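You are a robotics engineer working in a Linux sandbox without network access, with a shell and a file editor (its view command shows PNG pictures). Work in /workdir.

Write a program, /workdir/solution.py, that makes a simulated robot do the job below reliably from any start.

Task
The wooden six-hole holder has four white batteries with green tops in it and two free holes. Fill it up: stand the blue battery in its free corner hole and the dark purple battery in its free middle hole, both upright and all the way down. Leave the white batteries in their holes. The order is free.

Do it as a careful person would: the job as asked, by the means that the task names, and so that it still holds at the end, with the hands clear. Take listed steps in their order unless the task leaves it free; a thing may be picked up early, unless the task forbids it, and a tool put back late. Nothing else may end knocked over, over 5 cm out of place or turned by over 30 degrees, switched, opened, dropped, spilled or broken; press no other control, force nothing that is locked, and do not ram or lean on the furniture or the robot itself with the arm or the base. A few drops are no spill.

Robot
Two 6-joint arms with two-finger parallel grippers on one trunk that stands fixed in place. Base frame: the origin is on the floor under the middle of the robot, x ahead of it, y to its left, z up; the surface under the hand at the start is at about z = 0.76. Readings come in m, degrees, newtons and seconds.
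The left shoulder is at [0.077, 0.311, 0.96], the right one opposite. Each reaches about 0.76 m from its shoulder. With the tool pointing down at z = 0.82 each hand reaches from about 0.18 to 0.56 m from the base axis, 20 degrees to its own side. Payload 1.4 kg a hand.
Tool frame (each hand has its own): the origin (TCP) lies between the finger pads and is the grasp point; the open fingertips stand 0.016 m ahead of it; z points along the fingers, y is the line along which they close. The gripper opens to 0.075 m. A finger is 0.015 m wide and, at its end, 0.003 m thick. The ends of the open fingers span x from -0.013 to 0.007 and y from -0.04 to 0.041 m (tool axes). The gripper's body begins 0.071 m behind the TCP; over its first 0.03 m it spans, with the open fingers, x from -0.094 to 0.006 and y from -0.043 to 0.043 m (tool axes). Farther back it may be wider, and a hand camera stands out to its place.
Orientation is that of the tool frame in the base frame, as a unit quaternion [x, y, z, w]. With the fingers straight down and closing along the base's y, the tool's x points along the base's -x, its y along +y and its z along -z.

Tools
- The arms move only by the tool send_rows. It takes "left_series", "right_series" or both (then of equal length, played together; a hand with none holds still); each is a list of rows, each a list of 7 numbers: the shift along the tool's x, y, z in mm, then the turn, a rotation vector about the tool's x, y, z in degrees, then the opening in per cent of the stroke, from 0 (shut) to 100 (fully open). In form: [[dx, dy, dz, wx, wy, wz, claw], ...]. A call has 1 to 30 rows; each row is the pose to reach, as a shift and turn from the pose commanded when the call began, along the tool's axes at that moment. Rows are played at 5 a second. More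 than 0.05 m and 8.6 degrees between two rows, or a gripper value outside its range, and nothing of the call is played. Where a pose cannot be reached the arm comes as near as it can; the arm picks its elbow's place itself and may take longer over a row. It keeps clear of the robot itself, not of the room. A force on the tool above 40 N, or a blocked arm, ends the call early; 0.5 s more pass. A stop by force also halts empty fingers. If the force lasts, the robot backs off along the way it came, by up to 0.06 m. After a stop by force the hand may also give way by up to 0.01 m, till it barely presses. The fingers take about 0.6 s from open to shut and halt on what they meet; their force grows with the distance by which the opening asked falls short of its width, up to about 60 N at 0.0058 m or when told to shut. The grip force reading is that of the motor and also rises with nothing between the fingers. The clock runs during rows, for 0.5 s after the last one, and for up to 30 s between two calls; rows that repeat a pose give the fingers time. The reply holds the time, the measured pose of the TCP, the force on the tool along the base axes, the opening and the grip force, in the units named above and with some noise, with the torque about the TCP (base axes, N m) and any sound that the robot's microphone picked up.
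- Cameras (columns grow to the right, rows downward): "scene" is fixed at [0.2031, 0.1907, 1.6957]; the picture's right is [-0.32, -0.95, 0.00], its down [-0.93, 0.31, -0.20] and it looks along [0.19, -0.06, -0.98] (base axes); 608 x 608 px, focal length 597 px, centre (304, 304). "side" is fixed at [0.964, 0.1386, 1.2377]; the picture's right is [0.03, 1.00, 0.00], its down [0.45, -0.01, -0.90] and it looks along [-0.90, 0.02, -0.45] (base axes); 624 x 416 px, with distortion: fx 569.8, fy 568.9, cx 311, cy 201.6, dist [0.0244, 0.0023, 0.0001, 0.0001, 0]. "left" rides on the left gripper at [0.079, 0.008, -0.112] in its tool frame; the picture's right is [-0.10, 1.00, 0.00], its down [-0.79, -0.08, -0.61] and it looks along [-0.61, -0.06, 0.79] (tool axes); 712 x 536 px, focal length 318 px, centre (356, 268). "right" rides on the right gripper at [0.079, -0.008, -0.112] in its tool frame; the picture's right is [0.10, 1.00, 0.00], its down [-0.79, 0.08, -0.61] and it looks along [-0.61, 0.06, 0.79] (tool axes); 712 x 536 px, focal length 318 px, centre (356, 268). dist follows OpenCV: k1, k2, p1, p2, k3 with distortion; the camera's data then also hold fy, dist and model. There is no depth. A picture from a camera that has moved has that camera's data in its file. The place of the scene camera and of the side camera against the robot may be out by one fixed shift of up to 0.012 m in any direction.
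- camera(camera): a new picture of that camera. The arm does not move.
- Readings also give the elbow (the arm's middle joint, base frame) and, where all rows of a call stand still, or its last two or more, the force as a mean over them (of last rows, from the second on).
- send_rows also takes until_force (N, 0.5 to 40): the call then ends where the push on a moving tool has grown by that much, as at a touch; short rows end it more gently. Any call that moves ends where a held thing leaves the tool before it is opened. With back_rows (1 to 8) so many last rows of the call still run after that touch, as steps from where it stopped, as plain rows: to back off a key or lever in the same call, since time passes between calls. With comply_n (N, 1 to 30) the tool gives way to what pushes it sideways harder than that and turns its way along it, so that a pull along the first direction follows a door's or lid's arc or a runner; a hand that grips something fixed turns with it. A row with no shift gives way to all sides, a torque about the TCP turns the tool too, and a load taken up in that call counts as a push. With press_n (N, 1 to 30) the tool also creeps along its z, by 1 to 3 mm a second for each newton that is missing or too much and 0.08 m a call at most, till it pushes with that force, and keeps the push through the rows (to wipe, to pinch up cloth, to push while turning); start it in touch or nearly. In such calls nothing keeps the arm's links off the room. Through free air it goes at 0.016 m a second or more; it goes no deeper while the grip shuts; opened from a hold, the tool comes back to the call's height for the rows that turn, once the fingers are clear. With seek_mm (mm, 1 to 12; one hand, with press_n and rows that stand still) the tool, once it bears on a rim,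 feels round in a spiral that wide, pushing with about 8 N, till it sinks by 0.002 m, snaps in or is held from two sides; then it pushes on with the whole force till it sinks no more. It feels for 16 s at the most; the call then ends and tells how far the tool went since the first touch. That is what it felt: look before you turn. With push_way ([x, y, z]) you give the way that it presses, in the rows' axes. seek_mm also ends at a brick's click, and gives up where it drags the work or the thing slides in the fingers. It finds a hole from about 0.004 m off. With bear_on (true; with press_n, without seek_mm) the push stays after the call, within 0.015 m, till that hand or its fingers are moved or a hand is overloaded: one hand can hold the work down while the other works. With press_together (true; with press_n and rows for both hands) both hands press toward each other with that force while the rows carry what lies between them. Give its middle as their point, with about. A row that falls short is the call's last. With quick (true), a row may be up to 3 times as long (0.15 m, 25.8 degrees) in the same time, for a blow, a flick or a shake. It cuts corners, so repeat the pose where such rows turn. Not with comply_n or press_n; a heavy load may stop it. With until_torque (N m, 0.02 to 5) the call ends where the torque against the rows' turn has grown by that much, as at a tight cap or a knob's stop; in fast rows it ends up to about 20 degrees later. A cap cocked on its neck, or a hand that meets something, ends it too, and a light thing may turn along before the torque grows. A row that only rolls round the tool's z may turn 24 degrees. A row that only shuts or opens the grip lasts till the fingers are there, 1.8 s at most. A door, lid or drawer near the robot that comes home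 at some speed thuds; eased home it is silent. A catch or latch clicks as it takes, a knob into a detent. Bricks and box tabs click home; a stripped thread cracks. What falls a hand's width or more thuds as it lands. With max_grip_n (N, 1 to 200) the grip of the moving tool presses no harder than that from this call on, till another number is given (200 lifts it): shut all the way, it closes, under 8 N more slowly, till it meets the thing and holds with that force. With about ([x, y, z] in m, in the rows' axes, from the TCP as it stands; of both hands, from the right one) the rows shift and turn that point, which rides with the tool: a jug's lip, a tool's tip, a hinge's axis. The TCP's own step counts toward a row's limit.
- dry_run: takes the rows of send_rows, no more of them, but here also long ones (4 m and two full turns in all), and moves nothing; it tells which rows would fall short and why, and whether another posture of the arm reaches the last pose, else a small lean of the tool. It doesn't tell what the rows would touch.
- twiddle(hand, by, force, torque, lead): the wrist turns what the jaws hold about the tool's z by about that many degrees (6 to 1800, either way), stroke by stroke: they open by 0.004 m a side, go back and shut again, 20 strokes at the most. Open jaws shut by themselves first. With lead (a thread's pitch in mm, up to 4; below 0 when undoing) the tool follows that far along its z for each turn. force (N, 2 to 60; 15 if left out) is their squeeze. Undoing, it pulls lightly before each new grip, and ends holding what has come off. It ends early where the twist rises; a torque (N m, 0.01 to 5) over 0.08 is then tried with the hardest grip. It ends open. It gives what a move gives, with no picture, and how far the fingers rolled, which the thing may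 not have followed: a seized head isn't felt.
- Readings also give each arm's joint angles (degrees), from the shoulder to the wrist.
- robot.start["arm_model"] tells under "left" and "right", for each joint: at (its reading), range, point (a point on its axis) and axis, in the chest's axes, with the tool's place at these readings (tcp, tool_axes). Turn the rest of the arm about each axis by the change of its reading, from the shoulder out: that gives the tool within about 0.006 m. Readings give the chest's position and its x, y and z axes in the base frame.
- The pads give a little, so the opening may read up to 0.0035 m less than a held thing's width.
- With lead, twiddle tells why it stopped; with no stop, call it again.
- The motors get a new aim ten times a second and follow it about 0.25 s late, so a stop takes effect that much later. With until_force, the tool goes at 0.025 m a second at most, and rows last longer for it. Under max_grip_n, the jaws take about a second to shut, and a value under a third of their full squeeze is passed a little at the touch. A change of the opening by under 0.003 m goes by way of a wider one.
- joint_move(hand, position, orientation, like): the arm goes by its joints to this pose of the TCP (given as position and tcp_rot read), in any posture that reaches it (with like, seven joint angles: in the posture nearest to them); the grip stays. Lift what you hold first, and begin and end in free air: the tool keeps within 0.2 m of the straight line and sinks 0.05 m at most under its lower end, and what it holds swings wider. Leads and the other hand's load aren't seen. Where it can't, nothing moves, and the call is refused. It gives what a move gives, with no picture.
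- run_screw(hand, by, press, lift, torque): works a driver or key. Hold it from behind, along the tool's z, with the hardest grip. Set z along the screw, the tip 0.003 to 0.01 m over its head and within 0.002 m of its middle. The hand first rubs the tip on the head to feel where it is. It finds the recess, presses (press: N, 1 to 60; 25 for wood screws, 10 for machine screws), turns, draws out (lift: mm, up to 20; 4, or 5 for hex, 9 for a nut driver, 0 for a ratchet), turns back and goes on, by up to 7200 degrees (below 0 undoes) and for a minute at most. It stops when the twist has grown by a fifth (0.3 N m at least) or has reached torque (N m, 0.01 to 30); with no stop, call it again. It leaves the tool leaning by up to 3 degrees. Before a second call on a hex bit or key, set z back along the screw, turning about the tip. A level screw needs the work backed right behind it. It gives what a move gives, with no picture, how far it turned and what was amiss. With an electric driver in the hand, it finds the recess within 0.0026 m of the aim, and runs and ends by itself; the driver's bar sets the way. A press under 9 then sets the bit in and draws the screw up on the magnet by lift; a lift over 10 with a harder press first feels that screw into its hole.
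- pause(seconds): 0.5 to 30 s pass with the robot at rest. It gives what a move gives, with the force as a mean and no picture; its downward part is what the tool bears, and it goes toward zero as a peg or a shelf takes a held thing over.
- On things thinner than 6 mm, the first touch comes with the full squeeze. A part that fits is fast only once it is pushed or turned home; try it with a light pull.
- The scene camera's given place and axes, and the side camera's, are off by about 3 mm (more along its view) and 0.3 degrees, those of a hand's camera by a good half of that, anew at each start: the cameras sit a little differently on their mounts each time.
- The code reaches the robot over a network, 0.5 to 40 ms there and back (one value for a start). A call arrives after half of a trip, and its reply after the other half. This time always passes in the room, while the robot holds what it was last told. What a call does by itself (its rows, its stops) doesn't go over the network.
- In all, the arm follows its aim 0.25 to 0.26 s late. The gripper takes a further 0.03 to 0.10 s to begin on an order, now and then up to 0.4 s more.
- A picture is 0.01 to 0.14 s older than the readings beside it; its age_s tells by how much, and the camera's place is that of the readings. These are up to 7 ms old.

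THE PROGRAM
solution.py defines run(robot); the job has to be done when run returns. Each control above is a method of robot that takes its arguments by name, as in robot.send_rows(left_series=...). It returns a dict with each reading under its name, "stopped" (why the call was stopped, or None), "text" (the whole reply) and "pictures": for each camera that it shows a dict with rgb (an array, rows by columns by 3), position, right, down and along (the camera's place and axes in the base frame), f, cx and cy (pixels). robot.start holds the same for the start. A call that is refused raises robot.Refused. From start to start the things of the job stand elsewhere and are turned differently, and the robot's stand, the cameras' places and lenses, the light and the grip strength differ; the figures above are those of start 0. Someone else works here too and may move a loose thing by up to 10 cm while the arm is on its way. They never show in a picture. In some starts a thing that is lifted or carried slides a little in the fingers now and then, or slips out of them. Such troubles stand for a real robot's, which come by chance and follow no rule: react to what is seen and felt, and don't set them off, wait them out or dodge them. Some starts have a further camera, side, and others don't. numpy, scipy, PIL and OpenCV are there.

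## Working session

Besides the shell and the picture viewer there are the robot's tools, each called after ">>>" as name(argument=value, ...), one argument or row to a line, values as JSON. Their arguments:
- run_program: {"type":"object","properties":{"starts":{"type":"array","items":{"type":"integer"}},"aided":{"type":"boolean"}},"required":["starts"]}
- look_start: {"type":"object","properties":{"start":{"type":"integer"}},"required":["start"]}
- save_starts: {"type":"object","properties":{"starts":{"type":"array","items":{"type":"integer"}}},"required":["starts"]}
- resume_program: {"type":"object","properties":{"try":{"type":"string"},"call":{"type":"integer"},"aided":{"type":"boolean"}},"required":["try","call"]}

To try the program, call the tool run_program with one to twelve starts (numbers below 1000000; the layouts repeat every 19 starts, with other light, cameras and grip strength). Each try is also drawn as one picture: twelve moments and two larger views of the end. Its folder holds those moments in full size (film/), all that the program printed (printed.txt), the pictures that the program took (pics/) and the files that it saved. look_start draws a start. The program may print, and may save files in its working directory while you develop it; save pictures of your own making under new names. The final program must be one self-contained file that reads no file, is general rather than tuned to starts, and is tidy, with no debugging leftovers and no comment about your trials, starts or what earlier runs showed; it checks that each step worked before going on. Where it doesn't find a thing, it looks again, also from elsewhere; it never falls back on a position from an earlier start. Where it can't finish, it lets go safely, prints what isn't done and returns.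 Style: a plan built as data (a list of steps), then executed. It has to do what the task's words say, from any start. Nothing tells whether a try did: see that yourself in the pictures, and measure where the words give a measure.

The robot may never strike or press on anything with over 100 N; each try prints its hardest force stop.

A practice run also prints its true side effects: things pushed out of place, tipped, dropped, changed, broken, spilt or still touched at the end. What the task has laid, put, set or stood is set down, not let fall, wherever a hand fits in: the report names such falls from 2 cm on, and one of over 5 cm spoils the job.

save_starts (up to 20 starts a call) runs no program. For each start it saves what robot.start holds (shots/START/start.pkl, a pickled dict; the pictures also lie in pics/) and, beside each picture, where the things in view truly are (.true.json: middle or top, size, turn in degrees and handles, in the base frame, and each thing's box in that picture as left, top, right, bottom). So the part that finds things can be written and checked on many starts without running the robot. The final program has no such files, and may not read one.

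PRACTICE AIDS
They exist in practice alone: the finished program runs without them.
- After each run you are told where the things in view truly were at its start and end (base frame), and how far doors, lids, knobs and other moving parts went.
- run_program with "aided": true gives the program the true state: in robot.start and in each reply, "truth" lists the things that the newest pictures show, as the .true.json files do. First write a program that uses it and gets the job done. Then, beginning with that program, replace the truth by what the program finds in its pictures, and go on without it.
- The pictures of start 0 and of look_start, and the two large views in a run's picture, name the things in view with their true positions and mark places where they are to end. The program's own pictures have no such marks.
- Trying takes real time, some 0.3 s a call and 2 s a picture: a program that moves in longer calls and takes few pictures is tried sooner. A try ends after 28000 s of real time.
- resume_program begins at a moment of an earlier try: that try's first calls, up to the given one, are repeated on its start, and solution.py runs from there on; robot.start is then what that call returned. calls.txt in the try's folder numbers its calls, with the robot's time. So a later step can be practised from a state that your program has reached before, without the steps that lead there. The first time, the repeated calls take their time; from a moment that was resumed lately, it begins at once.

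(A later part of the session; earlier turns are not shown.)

```bash
cd /workdir; d=$(ls -d runs/*_start1 | tail -1); sed -n '/STEP insert purple/,$p' $d/dbg.txt | sed "s/{[^}]*} ->/->/" | grep -v "mv" | cut -c1-190 | head -90
```

```text
[18 23s] STEP insert purple
[19 26s]  watcher [216.8  12.8 923.4] yaw 71 lean -23 cam-spot [-120.8  198.   156. ] goal [350.4 -70.  859.5] yaw 195 lean 1 cpu 0.4
[21 28s]   look r LOCK jump [ 1.7 -0.4 -0.8] [-0.4 -0.3 -0. ] err [ 16.1 -14.   -1.4] [-1.5 -2.6  3.7] foot-mouth [ 1.5  0.5 20.5]
[22 28s]   look l LOCK jump [ 5.2  0.7 -2.6] [ 0.5 -0.  -0.2] err [ 21.3  -2.8 -13.3] [4.3 1.4 0.3] 
[22 28s]  sight purple foot [351.2 -69.8 814.3] axis [-0.3 -0.1 57.3] ERR [-0.3  0.2  4.3] truetilt 0 held [ 0.2  0.1 43.7] [  0.8  -0.4 -57.3]
[24 29s]   look r LOCK jump [-0.5 -1.1 -0.6] [-0.3 -0.1  0.2] err [ 15.2 -15.3   0. ] [-1.8 -2.7  2.9] foot-mouth [2.2 1.6 4.9]
[26 32s]   look r LOCK jump [-0.8  1.  -0.1] [-0.  -0.1  0.1] err [ 14.4 -14.3  -0.1] [-1.8 -2.8  3.1] foot-mouth [1.3 1.2 2.4]
[27 32s]   look r LOCK jump [-0.1  0.   0. ] [-0. -0.  0.] err [ 14.4 -14.3  -0.1] [-1.8 -2.8  3.1] foot-mouth [1.3 1.2 2.5]
[29 33s]   look r LOCK jump [ 0.  -0.8 -0.8] [-0.   0.1 -0. ] err [ 14.9 -15.7  -0.8] [-1.8 -2.7  3. ] foot-mouth [ 0.   0.1 17.9]
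[30 33s]   look l LOCK jump [0.  0.1 0.1] [ 0.   0.1 -0. ] err [ 21.3  -2.7 -13.2] [4.3 1.4 0.3] 
[30 33s]  sight purple foot [353.1 -69.1 806.2] axis [-15.3 -11.6  54. ] ERR [-1.  -1.  -0.3] truetilt 19 held [-1.1  0.2 46. ] [  0.6  -0.2 -57.3]
[32 34s]   look r LOCK jump [-0.2  0.5  0.6] [ 0.  -0.   0.1] err [ 14.3 -14.3   0.1] [-1.8 -2.8  3.1] foot-mouth [2.  2.1 7.6]
[37 39s]   look r LOCK jump [ 0.3 -0.4 -0.5] [-0.  -0.1  0.1] err [ 14.4 -14.2  -0.1] [-1.8 -2.8  3.2] foot-mouth [ 0.3 -0.3 -0.8]
[39 41s]   look r LOCK jump [-1.   1.1 -1. ] [-0.2  0.   0.2] err [ 15.  -13.1  -2.3] [-1.6 -2.6  3.9] foot-mouth [ -0.4   0.2 -14. ]
[41 43s]   look r LOCK jump [-0.4 -0.6  0.5] [ 0.   0.2 -0.1] err [ 14.4 -13.7  -1.9] [-1.6 -2.4  3.9] foot-mouth [  0.6  -0.3 -26.5]
[44 47s] STEP pick_up blue
[44 47s]  grip left [419.4  78.3 776.3] yaw 272 lean 31 0.022 cpu 0.3
[45 50s]  watcher [ 408.2 -167.9  925.2] yaw 187 lean 4 cam-spot [ -77.6 -280.6  269.9] goal [419.4  78.3 826.3] yaw 272 lean 31 cpu 0.4
[48 60s]   look l LOCK jump [ 1.9 -1.4  4. ] [-0.4 -0.4 -0. ] err [10.2 -8.8 -7.2] [0.7 3.5 0.4] 
[49 60s]   look r LOCK jump [ 1.6 -0.8  1.1] [ 0.2 -0.4 -0.1] err [ 16.9 -13.2  -2.3] [-1.9 -2.5  3.8] 
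[49 60s]  sight blue foot [420.2  37.1 767.5] axis [-1.8 57.3 -0.6] ERR [-0.1  0.1  0.2] truetilt 90 
[52 64s]   look l free jump [0. 0. 0.] [0. 0. 0.] err [ 9.8 -8.8 -7. ] [0.7 3.5 0.4] 
[53 64s]   look r LOCK jump [ 0.1  0.1 -0.2] [-0. -0.  0.] err [ 17.  -13.1  -2.4] [-1.9 -2.5  3.8] 
[53 64s]  sight blue foot [420.5  37.4 767. ] axis [-1.7 57.3 -0.4] ERR [ 0.3  0.3 -0.2] truetilt 90 
[55 65s]   look l free jump [0. 0. 0.] [0. 0. 0.] err [11.4 -7.5 -6.1] [0.7 3.5 0.4] 
[56 65s]   look r LOCK jump [ 0.1 -0.   0. ] [ 0. -0.  0.] err [ 17.  -13.1  -2.4] [-1.9 -2.5  3.8] 
[56 65s]  sight blue foot [420.5  37.5 766.9] axis [-1.4 57.3 -0.4] ERR [ 0.4  0.4 -0.3] truetilt 90 
[60 69s] STEP stand_on_table blue
[61 76s]  watcher [ 284.7 -139.4  922.3] yaw 305 lean -15 cam-spot [ -72.1 -209.   227.3] goal [417.9  -8.2 825.9] yaw 75 lean -58 cpu 0.7
[64 87s]   look l LOCK jump [ 2.5  0.7 -0.5] [ 0.1 -0.2  0.6] err [15.9 -5.2 -9. ] [1.7 3.1 1.3] foot-mouth [66.  82.9 -9.9]
[65 87s]   look r LOCK jump [-0.4 -0.9 -0.3] [-0.3 -0.3 -0.1] err [ 17.3 -15.    0.4] [-1.3 -3.2  3.2] 
[65 87s] SETBACK the blue battery has shifted in the fingers
[67 92s]   look l LOCK jump [-0.3  0.2  0.4] [-0.1 -0.1  0.2] err [15.6 -5.  -8.6] [1.6 3.  1.4] foot-mouth [65.8 83.  -9.5]
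[68 92s]   look r LOCK jump [-1.3  0.9 -0. ] [-0.2 -0.   0.4] err [ 15.9 -16.2   1. ] [-1.6 -3.   2.8] 
[68 92s] SURVEY (array([336.4, -70.5, 790. ]), np.float64(1.7), {1: 'purple'}) []
[68 92s] STEP stand_on_table blue
[69 95s]  watcher [ 405.5 -220.6  927.9] yaw 211 lean -22 cam-spot [ -86.1 -285.5  212.6] goal [404.7 -32.6 825.9] yaw 196 lean -58 cpu 0.3
[72 102s]   look l LOCK jump [ 2.6  1.4 -2. ] [ 0.9  0.6 -0. ] err [ 22.4   2.2 -11.9] [5.2 3.1 0.8] foot-mouth [ 60.3  75.  -15.5]
[73 102s]   look r LOCK jump [0.2 1.1 0.9] [0.4 0.  0.1] err [ 18.3 -13.5  -0.9] [-2.1 -2.2  3.1] 
[73 102s] SETBACK the blue battery has shifted in the fingers
[75 104s]   look l LOCK jump [-0.1 -0.  -0.1] [-0.  0. -0.] err [ 22.3   2.2 -12. ] [5.2 3.1 0.8] foot-mouth [ 60.2  75.  -15.6]
[76 104s]   look r LOCK jump [-0.4 -0.3  0.5] [ 0.  -0.1  0.2] err [ 18.3 -18.6   1.2] [-2.  -2.7  2.7] 
[76 104s] SURVEY (array([336.4, -70.5, 790. ]), np.float64(1.7), {1: 'purple'}) []
[76 104s] STEP stand_on_table blue
[77 107s]  watcher [ 409.2 -229.7  926.8] yaw 211 lean -22 cam-spot [ -94.3 -275.4  212. ] goal [417.3 -51.7 825.9] yaw 195 lean -58 cpu 0.3
[79 108s]   look l free jump [0. 0. 0.] [0. 0. 0.] err [ 23.2   2.2 -12.6] [5.2 3.  0.8] foot-mouth [73.5 53.4 -6.7]
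[80 108s]   look r LOCK jump [-0.1  0.1 -0.2] [-0.1  0.1  0. ] err [ 18.3 -13.5  -1.1] [-2.2 -2.1  3.2] 
[80 108s] SETBACK the blue battery has shifted in the fingers
[82 110s]   look l free jump [0. 0. 0.] [0. 0. 0.] err [ 23.2   2.2 -12.6] [5.2 3.  0.8] foot-mouth [73.5 53.4 -6.7]
[83 110s]   look r LOCK jump [-0.3  0.1  0.2] [ 0.2 -0.1 -0. ] err [ 18.4 -19.1   1.2] [-2.  -2.6  2.6] 
[83 110s] SURVEY (array([336.4, -70.5, 790. ]), np.float64(1.7), {1: 'purple'}) []
[83 110s] STEP stand_on_table blue
[84 113s]  watcher [ 403.5 -234.8  926.1] yaw 211 lean -22 cam-spot [ -92.  -269.4  211.5] goal [408.6 -62.2 825.9] yaw 195 lean -58 cpu 0.3
[86 114s]   look l free jump [0. 0. 0.] [0. 0. 0.] err [ 23.8   2.2 -12.3] [5.3 2.9 0.8] foot-mouth [64.3 42.4 -7.4]
[87 114s]   look r LOCK jump [ 0.1 -0.2  0.1] [-0.  -0.1 -0.1] err [ 18.6 -14.   -0.9] [-2.3 -2.1  3.1] 
[87 114s] SETBACK the blue battery has shifted in the fingers
[89 116s]   look l free jump [0. 0. 0.] [0. 0. 0.] err [ 23.8   2.2 -12.3] [5.3 2.9 0.8] foot-mouth [64.3 42.4 -7.4]
[90 116s]   look r LOCK jump [-0.6 -0.2 -0.4] [ 0.1 -0.2 -0. ] err [ 18.2 -19.8   0.7] [-2.  -2.6  2.6] 
[90 116s] SURVEY (array([336.4, -70.5, 790. ]), np.float64(1.7), {1: 'purple'}) []
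[90 116s] STEP stand_on_table blue
[91 118s]  watcher [ 403.3 -238.5  925.9] yaw 211 lean -21 cam-spot [ -86.8 -268.2  211.3] goal [404.  -67.6 825.9] yaw 195 lean -58 cpu 0.3
[93 118s]   look l free jump [0. 0. 0.] [0. 0. 0.] err [ 24.1   2.2 -12.1] [5.3 2.8 0.8] foot-mouth [61.3 35.  -3.4]
[94 118s]   look r LOCK jump [0.3 0.4 0.6] [0.1 0.  0.1] err [ 18.8 -13.7  -0.6] [-2.2 -2.1  3.3] 
[94 118s] SETBACK the blue battery has shifted in the fingers
[96 120s]   look l free jump [0. 0. 0.] [0. 0. 0.] err [ 24.1   2.2 -12.1] [5.3 2.8 0.8] foot-mouth [61.3 35.  -3.4]
[97 120s]   look r LOCK jump [-0.5 -1.   0.3] [-0.  -0.1 -0.2] err [ 18.2 -18.4   0.6] [-2.2 -2.4  2.7] 
[97 120s] SURVEY (array([336.4, -70.5, 790. ]), np.float64(1.7), {1: 'purple'}) []
[97 120s] STEP stand_on_table blue
[98 122s]  watcher [ 350.7 -254.2  924.9] yaw 191 lean -21 cam-spot [-180.4 -218.5  210. ] goal [416.9 -98.4 825.9] yaw 180 lean -58 cpu 0.3
[100 124s]   look l free jump [0. 0. 0.] [0. 0. 0.] err [ 25.2   1.3 -15.3] [5.2 2.5 0.8] foot-mouth [75.6  2.5 -3. ]
[101 124s]   look r LOCK jump [-0.6  0.4  0.6] [ 0.2 -0.  -0.1] err [ 17.7 -17.1   0. ] [-2.3 -2.1  2.8] 
[101 124s] SETBACK the blue battery has shifted in the fingers
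[101 124s] END cpu 13.404688792
```

```bash
cd /workdir && ls && cat build.sh && wc -l src/*.py && cat src/a_base.py src/b_holder.py
```

```text
__pycache__
build.sh
debug.py
dev.py
e1.py
e2.py
e3.py
e4.py
e5.py
kin.py
lib0.py
mont.py
ov.py
pics
runs
shots
solution.py
src
start0
summ.py
t1.py
t10.py
t11.py
t12.py
t13.py
t14.py
t15.py
t16.py
t17.py
t2.py
t3.py
t4.py
t5.py
t6.py
t7.py
t8.py
t9.py
v
vis0.py
#!/bin/bash
cd /workdir
if [ "$1" = final ]; then cat src/[a-z]_*.py | python -c "import sys; print(sys.stdin.read().rstrip())" > solution.py; else cat src/[a-z]_*.py debug.py $1 > solution.py; fi
python -m py_compile solution.py && wc -l solution.py
  259 src/a_base.py
  154 src/b_holder.py
  216 src/c_battery.py
  327 src/d_arm.py
  224 src/e_cell.py
  217 src/f_job.py
 1397 total
"""Stand the blue and the purple battery in the free holes of the wooden holder.

The arms' readings are too rough for these holes, so the holder is the reference:
each hand camera finds its own pose from the holder's edges, and the free hand
watches from the side while the other one works. Lengths are in m, angles in rad.
"""
import copy
import functools
import itertools
from collections import namedtuple

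import cv2
import numpy as np
from scipy.ndimage import maximum_filter1d
from scipy.spatial import cKDTree
from scipy.spatial.transform import Rotation

JOB = {"purple": "middle", "blue": "corner"}

MM = 1e-3
DEG = np.pi / 180
UP = np.array([0.0, 0.0, 1.0])
TABLE = 0.76
WORKPLACE = np.array([0.37, 0.0, TABLE])  # the middle of what both hands reach

# An AA battery: a coloured sleeve from its foot on, then a pale band at the plus end.
RADIUS = 7.0 * MM
LENGTH = 48.5 * MM
SLEEVE = {"blue": (2.0 * MM, 40.0 * MM), "purple": (0.0, 39.3 * MM)}
LETTERING = {"blue": 0.1, "purple": 0.01}

# The holder, in a frame on the middle of its top; sizes are half sizes.
HEIGHT = 30 * MM
DEPTH = 27 * MM
BOX = np.array([27.5, 45.0]) * MM
PLATE = np.array([37.5, 55.0]) * MM
HOLE_RADIUS = 7.75 * MM
HOLES = np.array([(x, y, 0) for x in (15, -15) for y in (-30, 0, 30)]) * MM

# A finger in the tool frame, level by level: z, lowest x, highest x, thickness.
FINGER = np.array([(16, -4.5, 6, 3), (0, -18, 7, 6.5), (-20, -37, 7, 13),
                   (-38, -58, 7, 20), (-52, -94, 7, 23), (-71, -94, 7, 25)]) * MM
STROKE = 75 * MM
FINGERTIP = np.array([5.3, 1.9, 15.2]) * MM

AJAR = 22 * MM  # an opening that frees a battery and fits between its neighbours
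HOVER = 50 * MM
GUARD = 16  # N; a push that ends a move near things

Pose = namedtuple("Pose", "p R")
Battery = namedtuple("Battery", "colour foot axis")


class Setback(Exception):
    """A step has not worked; the job is taken up again with a fresh look."""


# ---------------------------------------------------------------- geometry

def unit(v):
    return v / np.maximum(np.linalg.norm(v, axis=-1, keepdims=True), 1e-12)


def norm(v):
    return np.linalg.norm(v, axis=-1)


def turn(vector):
    return cv2.Rodrigues(np.array(vector, float))[0]


def turn_vector(matrix):
    return cv2.Rodrigues(matrix)[0].ravel()


def turn_onto(a, b):
    """The smallest turn that takes the direction a to the direction b."""
    axis = np.cross(a, b)
    return turn(unit(axis) * np.arctan2(norm(axis), a @ b))


def heading(angle):
    return np.array([np.cos(angle), np.sin(angle), 0.0])


def bearing(v):
    return np.arctan2(v[1], v[0])


def level(v):
    return v * np.array([1.0, 1.0, 0.0])


def under(points):
    """The spots on the table below points."""
    return level(points) + TABLE * UP


def to_world(pose, points):
    return points @ pose.R.T + pose.p


def to_local(pose, points):
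    return (points - pose.p) @ pose.R


def raised(pose, height):
    return Pose(pose.p + height * UP, pose.R)


def motion(start, goal):
    """The shift and the turn from one pose to another, as six numbers."""
    return np.r_[goal.p - start.p, turn_vector(goal.R @ start.R.T)]


def displaced(pose, change):
    return Pose(pose.p + change[:3], turn(change[3:]) @ pose.R)


def between(start, goal, pace):
    """Poses on the straight way to a goal, at most pace and 5 degrees apart."""
    change = motion(start, goal)
    count = 1 + int(max(norm(change[:3]) / pace, norm(change[3:]) / (5 * DEG)))
    return [displaced(start, t * change) for t in np.arange(1, count + 1) / count]


def lever(offset):
    """Carries a small shift and turn over to a point at this offset."""
    return np.block([[np.eye(3), np.cross(np.eye(3), offset).T], [np.zeros((3, 3)), np.eye(3)]])


def tool_axes(yaw, lean):
    """Fingers down, the camera's side toward yaw; a positive lean lifts that side."""
    x = heading(yaw)
    return np.column_stack([x, np.cross(-UP, x), -UP]) @ turn([0, lean, 0])


def along(battery, distance):
    return battery.foot + np.multiply.outer(distance, battery.axis)


def middle(battery):
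    return along(battery, LENGTH / 2)


def tilt(battery):
    return np.arccos(np.clip(battery.axis[2], -1, 1))


def stands(battery):
    return tilt(battery) < 45 * DEG


def carried(tool, battery, goal):
    """The tool's pose after the smallest motion that takes a battery to a goal."""
    R = turn_onto(battery.axis, goal.axis)
    return Pose(goal.foot + R @ (tool.p - battery.foot), R @ tool.R)


def robust_step(jacobian, offset, weight, reach, prior, pull):
    """One least-squares step that disregards outliers; gives it and its covariance."""
    step = np.zeros(jacobian.shape[1])
    for k in range(1, 7):
        rest = (offset - jacobian @ step) / max(0.6, 1.5 * reach * 0.6 ** k)
        w = weight / (1 + rest ** 2) ** 2
        information = jacobian.T @ (jacobian * w[:, None]) + prior
        step = np.linalg.solve(information, jacobian.T @ (w * offset) + prior @ pull)
    return step, np.linalg.inv(information)


# ---------------------------------------------------------------- pictures

def ramp(value, zero, one):
    return np.clip((value - zero) / (one - zero), 0, 1)


def sample(image, uv):
    flat = uv.reshape(-1, 1, 2).astype(np.float32)
    values = cv2.remap(image, flat, None, cv2.INTER_LINEAR, borderMode=cv2.BORDER_REPLICATE)
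    return values.reshape(uv.shape[:-1] + image.shape[2:])


def profiles(image, uv, normals, steps):
    return sample(image, uv[:, None] + normals[:, None] * steps[:, None])


def peaks(score, steps):
    """Place and height of each row's peak; the height is 0 for a peak at an end."""
    k = np.clip(score.argmax(1), 1, len(steps) - 2)
    a, b, c = (score[np.arange(len(k)), k + d] for d in (-1, 0, 1))
    fraction = np.clip(0.5 * (a - c) / np.minimum(a - 2 * b + c, -1e-9), -0.5, 0.5)
    return steps[k] + (steps[1] - steps[0]) * fraction, b * ((b >= a) & (b >= c))


def patches(image, uv, reach):
    """The square patches of an image around the given pixels."""
    margin = [(reach, reach)] * 2 + [(0, 0)] * (image.ndim - 2)
    padded = np.pad(image, margin)
    return (padded[v:v + 2 * reach + 1, u:u + 2 * reach + 1] for u, v in np.rint(uv).astype(int))


class View:
    """A picture with its colour maps and the best known pose of its camera."""

    def __init__(self, picture, pose):
        self.pose = pose
        self.locked = False
        self.f = picture["f"]
        self.centre = np.array([picture["cx"], picture["cy"]]) - 0.5
        rgb = np.asarray(picture["rgb"], np.float32)
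        self.linear = cv2.GaussianBlur((rgb / 255) ** 2.2, (0, 0), 0.7)
        self.free = np.ones(rgb.shape[:2], np.uint8)

        # The table's wood sets the white balance and the exposure.
        r, g, b = np.moveaxis(np.log(cv2.GaussianBlur(rgb, (0, 0), 0.8) + 2), 2, 0)
        red, blue = r - g, b - g
        table = (red > 0.35) & (blue < -0.7) & (g > 3.2)
        cast = 0.0
        if table.sum() > 2000:
            cast = 0.7 * np.clip(np.median(red[table]) - 0.57, -0.1, 0.1)
            red, blue = red - cast, blue + cast
            g = g - np.log(np.clip(np.exp(np.median(g[table])), 40, 80) / 58)
        self.white = np.exp(2.2 * np.array([0.07 + cast, 0, -0.06 - cast]))
        light = np.exp(g) / 58
        magenta = red + blue
        bluish = ramp(blue - red, 0.05, 0.3) * ramp(blue, 0.04, 0.17) * ramp(light, 0.2, 0.35)
        self.maps = {
            "blue": cv2.morphologyEx(bluish, cv2.MORPH_CLOSE, np.ones((7, 7))),
            "purple": (ramp(magenta, 0.06, 0.2) * ramp(blue, -0.5, -0.3) * ramp(red, 0.1, 0.22)
                       * ramp(red, 0.95, 0.75) * ramp(light, 0.2, 0.33) * ramp(light, 1.5, 1.15)),
            "green": ramp(-red, 0.0, 0.15) * ramp(-blue, 0.08, 0.2) * ramp(light, 0.25, 0.4),
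            "pale": ramp(red, 0.55, 0.4) * ramp(blue, -0.8, -0.55) * ramp(light, 0.6, 1.0),
            "board": ramp(red, 0.52, 0.45) * ramp(red, 0.0, 0.05) * ramp(blue, -0.08, -0.13),
            "wood": ramp(red, 0.33, 0.42) * ramp(blue, -0.35, -0.5),
            "flat": cv2.erode(cv2.dilate(np.maximum(ramp(red - blue, 0.35, 0.5), ramp(light, 1.0, 1.3)),
                                         np.ones((3, 3))), np.ones((13, 13))),
        }

    def project(self, points, pose=None):
        local = to_local(pose or self.pose, points)
        return local[..., :2] / np.maximum(local[..., 2:], 1e-3) * self.f + self.centre

    def ray(self, uv):
        return unit(self.pose.R @ np.append((np.asarray(uv) - self.centre) / self.f, 1))

    def on_level(self, uv, z):
        ray = self.ray(uv)
        return self.pose.p + ray * (z - self.pose.p[2]) / min(ray[2], -1e-3)

    def pixel_size(self, point):
        return max(to_local(self.pose, point)[2], 0.02) / self.f

    def shows(self, uv):
        """Which pixels lie in the picture and are not covered by a gripper."""
        rows, columns = self.free.shape
        inside = ((uv > 3) & (uv < (columns - 4, rows - 4))).all(-1)
        return inside & (sample(self.free, uv) > 0)


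# ---------------------------------------------------------------- the holder

def holder_edges():
    """Points on the holder's edges, and at each the way from the light to the dark side."""
    edges = []

    def side(axis, sign, at, low, high, z, spacing):
        count = int((high - low - 2) / spacing)
        for t in low + 1 + (np.arange(count) + 0.5) * (high - low - 2) / count:
            edges.append((sign * at, t, z, sign, 0, 0) if axis == 0 else (t, sign * at, z, 0, sign, 0))

    tabs = ([(-42, -33)] + [(y - 3, y + 3) for y in range(-24, 25, 12)] + [(33, 42)],
            [(-24.5, -21)] + [(x - 3, x + 3) for x in (-12, 0, 12)] + [(21, 24.5)])
    for axis, sign in itertools.product((0, 1), (-1, 1)):
        rim = BOX[axis] / MM
        side(axis, sign, PLATE[axis] / MM, -PLATE[1 - axis] / MM, PLATE[1 - axis] / MM, -DEPTH / MM, 4)
        for low, high in tabs[axis]:
            side(axis, sign, rim - 3, low, high, 0, 1.3)
        for k, t in enumerate(np.ravel(tabs[axis])[1:-1]):
            at, way = sign * (rim - 1.5), 1 if k % 2 else -1
            edges.append((at, t, 0, 0, way, 0) if axis == 0 else (t, at, 0, way, 0, 0))
    for hole, angle in itertools.product(HOLES, np.arange(24) * 15 * DEG):
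        edges.append((*(hole + HOLE_RADIUS * heading(angle)) / MM, *-heading(angle)))
    edges = np.array(edges, float)
    return edges[:, :3] * MM, edges[:, 3:]


EDGES, DARKWARD = holder_edges()


def behind_batteries(points, eye, batteries):
    """Which points have one of the batteries between them and the eye."""
    hidden = np.zeros(len(points), bool)
    sight = unit(eye - points)
    for battery in batteries:
        offset = along(battery, np.linspace(3 * MM, LENGTH - 3 * MM, 10))[:, None] - points
        ahead = (offset * sight).sum(-1)
        hidden |= ((norm(offset - ahead[..., None] * sight) < RADIUS + 1.7 * MM) & (ahead > -6 * MM)).any(0)
    return hidden


def behind_box(points, eye, holder):
    """Which points below the holder's top have its box between them and the eye."""
    points, eye = to_local(holder, points), to_local(holder, eye)
    way = points + np.linspace(0, 0.15, 40)[:, None, None] * unit(eye - points)
    inside = (abs(way[..., :2]) < BOX + 2.5 * MM).all(-1) & (way[..., 2] < 0)
    return inside.any(0) & (points[:, 2] < -0.5 * MM)


def seen_edges(view, camera, holder, batteries):
    """The holder's edge points that a camera sees, with their pixels and normals."""
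    points, ways = to_world(holder, EDGES), DARKWARD @ holder.R.T
    uv = view.project(points, camera)
    normals = unit(view.project(points + 1e-4 * np.cross(ways, UP), camera) - uv)[:, ::-1] * (1, -1)
    normals *= np.sign(((view.project(points + 1e-4 * ways, camera) - uv) * normals).sum(1))[:, None]
    seen = (view.shows(uv) & ~behind_batteries(points, camera.p, batteries)
            & ~behind_box(points, camera.p, holder))
    return points[seen], uv[seen], normals[seen]


def fit_camera(view, camera, holder, batteries):
    """Fit a camera's pose to the holder's edges: share that match, pose, covariance."""
    grey = view.linear[..., 1:].mean(2)
    prior = np.diag(np.array([0.01] * 3 + [0.05] * 3 + [0.15]) ** -2.0)
    first = camera
    for reach in (5, 4, 3, 2.5, 2, 2):
        points, uv, normals = seen_edges(view, camera, holder, batteries)
        if len(points) < 55:
            return 0.0, camera, None
        steps = np.arange(-reach, reach + 0.1, 0.5)
        offset, drop = peaks(profiles(grey, uv, normals, steps - 1)
                             - profiles(grey, uv, normals, steps + 1), steps)
        lit = uv + normals * (offset[:, None] - 1.5)
        valid = (drop > 0.22 * sample(grey, lit)) & (sample(view.maps["board"], lit) > 0.5)
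        moved = [displaced(camera, d) for d in 1e-5 * np.eye(6)]
        slopes = [((view.project(points, pose) - uv) * normals).sum(1) / 1e-5 for pose in moved]
        jacobian = np.column_stack(slopes + [np.ones(len(uv))])
        pull = np.r_[np.zeros(3), turn_vector(first.R @ camera.R.T), 0]
        step, covariance = robust_step(jacobian, offset, valid / 0.5 ** 2, reach, prior, pull)
        camera = displaced(camera, step[:6])
    matches = (valid & (abs(offset - jacobian @ step) < 0.7)).sum()
    return matches / max(len(uv), 90), camera, 4 * covariance[:6, :6]


def lock_on(view, guesses, reach):
    """Look for the holder within so many pixels of each guess (its pose, its batteries).

    Gives the best guess and the camera's pose and covariance against it, or None.
    """
    grey = cv2.GaussianBlur(np.log(view.linear[..., 1:].mean(2) + 0.004), (0, 0), 0.9)
    fall = -np.dstack(np.gradient(grey)[::-1])
    fall *= (cv2.dilate(view.maps["board"], np.ones((5, 5))) / (norm(fall) + 0.08))[..., None]
    trials = []
    for (holder, batteries), scale in itertools.product(guesses, (0.92, 0.96, 1.0, 1.04, 1.08)):
        camera = Pose(holder.p + scale * (view.pose.p - holder.p), view.pose.R)
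        _, uv, normals = seen_edges(view, camera, holder, batteries)
        if len(uv) < 40:
            continue
        score = sum(patch @ n for patch, n in zip(patches(fall, uv, reach), normals.astype(np.float32)))
        shift = np.array(cv2.minMaxLoc(score)[3]) - reach
        slide = camera.R[:, :2] @ shift * scale * view.pixel_size(holder.p)
        trials.append((score.max(), Pose(camera.p - slide, camera.R), holder, batteries))
    best_share, best = 0.55, None
    for _, camera, holder, batteries in sorted(trials, key=lambda t: -t[0])[:5]:
        share, camera, covariance = fit_camera(view, camera, holder, batteries)
        if 0.3 < share < 0.75:
            share, camera, covariance = fit_camera(view, camera, holder, batteries)
        if share > best_share and norm(turn_vector(camera.R @ view.pose.R.T)) < 15 * DEG:
            best_share, best = share, (holder, camera, covariance)
        if best_share > 0.75:
            break
    return best


def seated(holder, hole, colour="white"):
    return Battery(colour, to_world(holder, HOLES[hole]) - DEPTH * UP, UP)


def find_holder(view):
    """Search a whole picture for the holder; gives its pose and its white batteries' holes."""
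    green = (view.maps["green"] > 0.5).astype(np.uint8)
    _, _, stats, centres = cv2.connectedComponentsWithStats(cv2.dilate(green, np.ones((3, 3))))
    tops = []
    for area, uv in zip(stats[1:, cv2.CC_STAT_AREA], centres[1:]):
        top = view.on_level(uv, TABLE + LENGTH)
        if norm(top - view.pose.p) < 0.6 and 8 * MM < np.sqrt(area) * view.pixel_size(top) < 36 * MM:
            tops.append(top)
    groups = {tuple(k for k, other in enumerate(tops) if norm(other - top) < 0.085) for top in tops}
    for group in sorted(groups, key=len, reverse=True)[:3]:
        centre = level(np.mean([tops[k] for k in group], 0)) + (TABLE + HEIGHT) * UP
        poses = [Pose(centre, turn(yaw * UP)) for yaw in np.arange(-90, 90, 6) * DEG]
        guesses = [(pose, [seated(pose, k) for k in range(6)]) for pose in poses]
        found = lock_on(view, guesses, min(60, int(0.03 / view.pixel_size(centre))))
        if found is None:
            continue
        holder, camera, _ = found
        for pose in (holder, Pose(centre, turn(np.pi * UP) @ holder.R)):
            rims = np.array([6 * MM * heading(a) for a in np.arange(12) * 30 * DEG])
            rims = to_world(pose, HOLES[:, None] + rims) + (LENGTH - DEPTH - 2 * MM) * UP
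            greenness = sample(view.maps["green"], view.project(rims, camera)).mean(1)
            order = np.argsort(-greenness)
            whites = sorted(order[:4])
            if 4 in whites and 1 not in whites and greenness[order[3]] > greenness[order[4]] + 0.1:
                return carried_over(pose, camera, view.pose), whites
    return None


def carried_over(holder, fitted, believed):
    """Where the holder stands if a camera fitted against it is really at the believed pose."""
    spot = to_world(believed, to_local(fitted, holder.p))
    yaw = bearing(believed.R @ fitted.R.T @ holder.R[:, 0])
    return Pose(level(spot) + (TABLE + HEIGHT) * UP, turn(yaw * UP))
```

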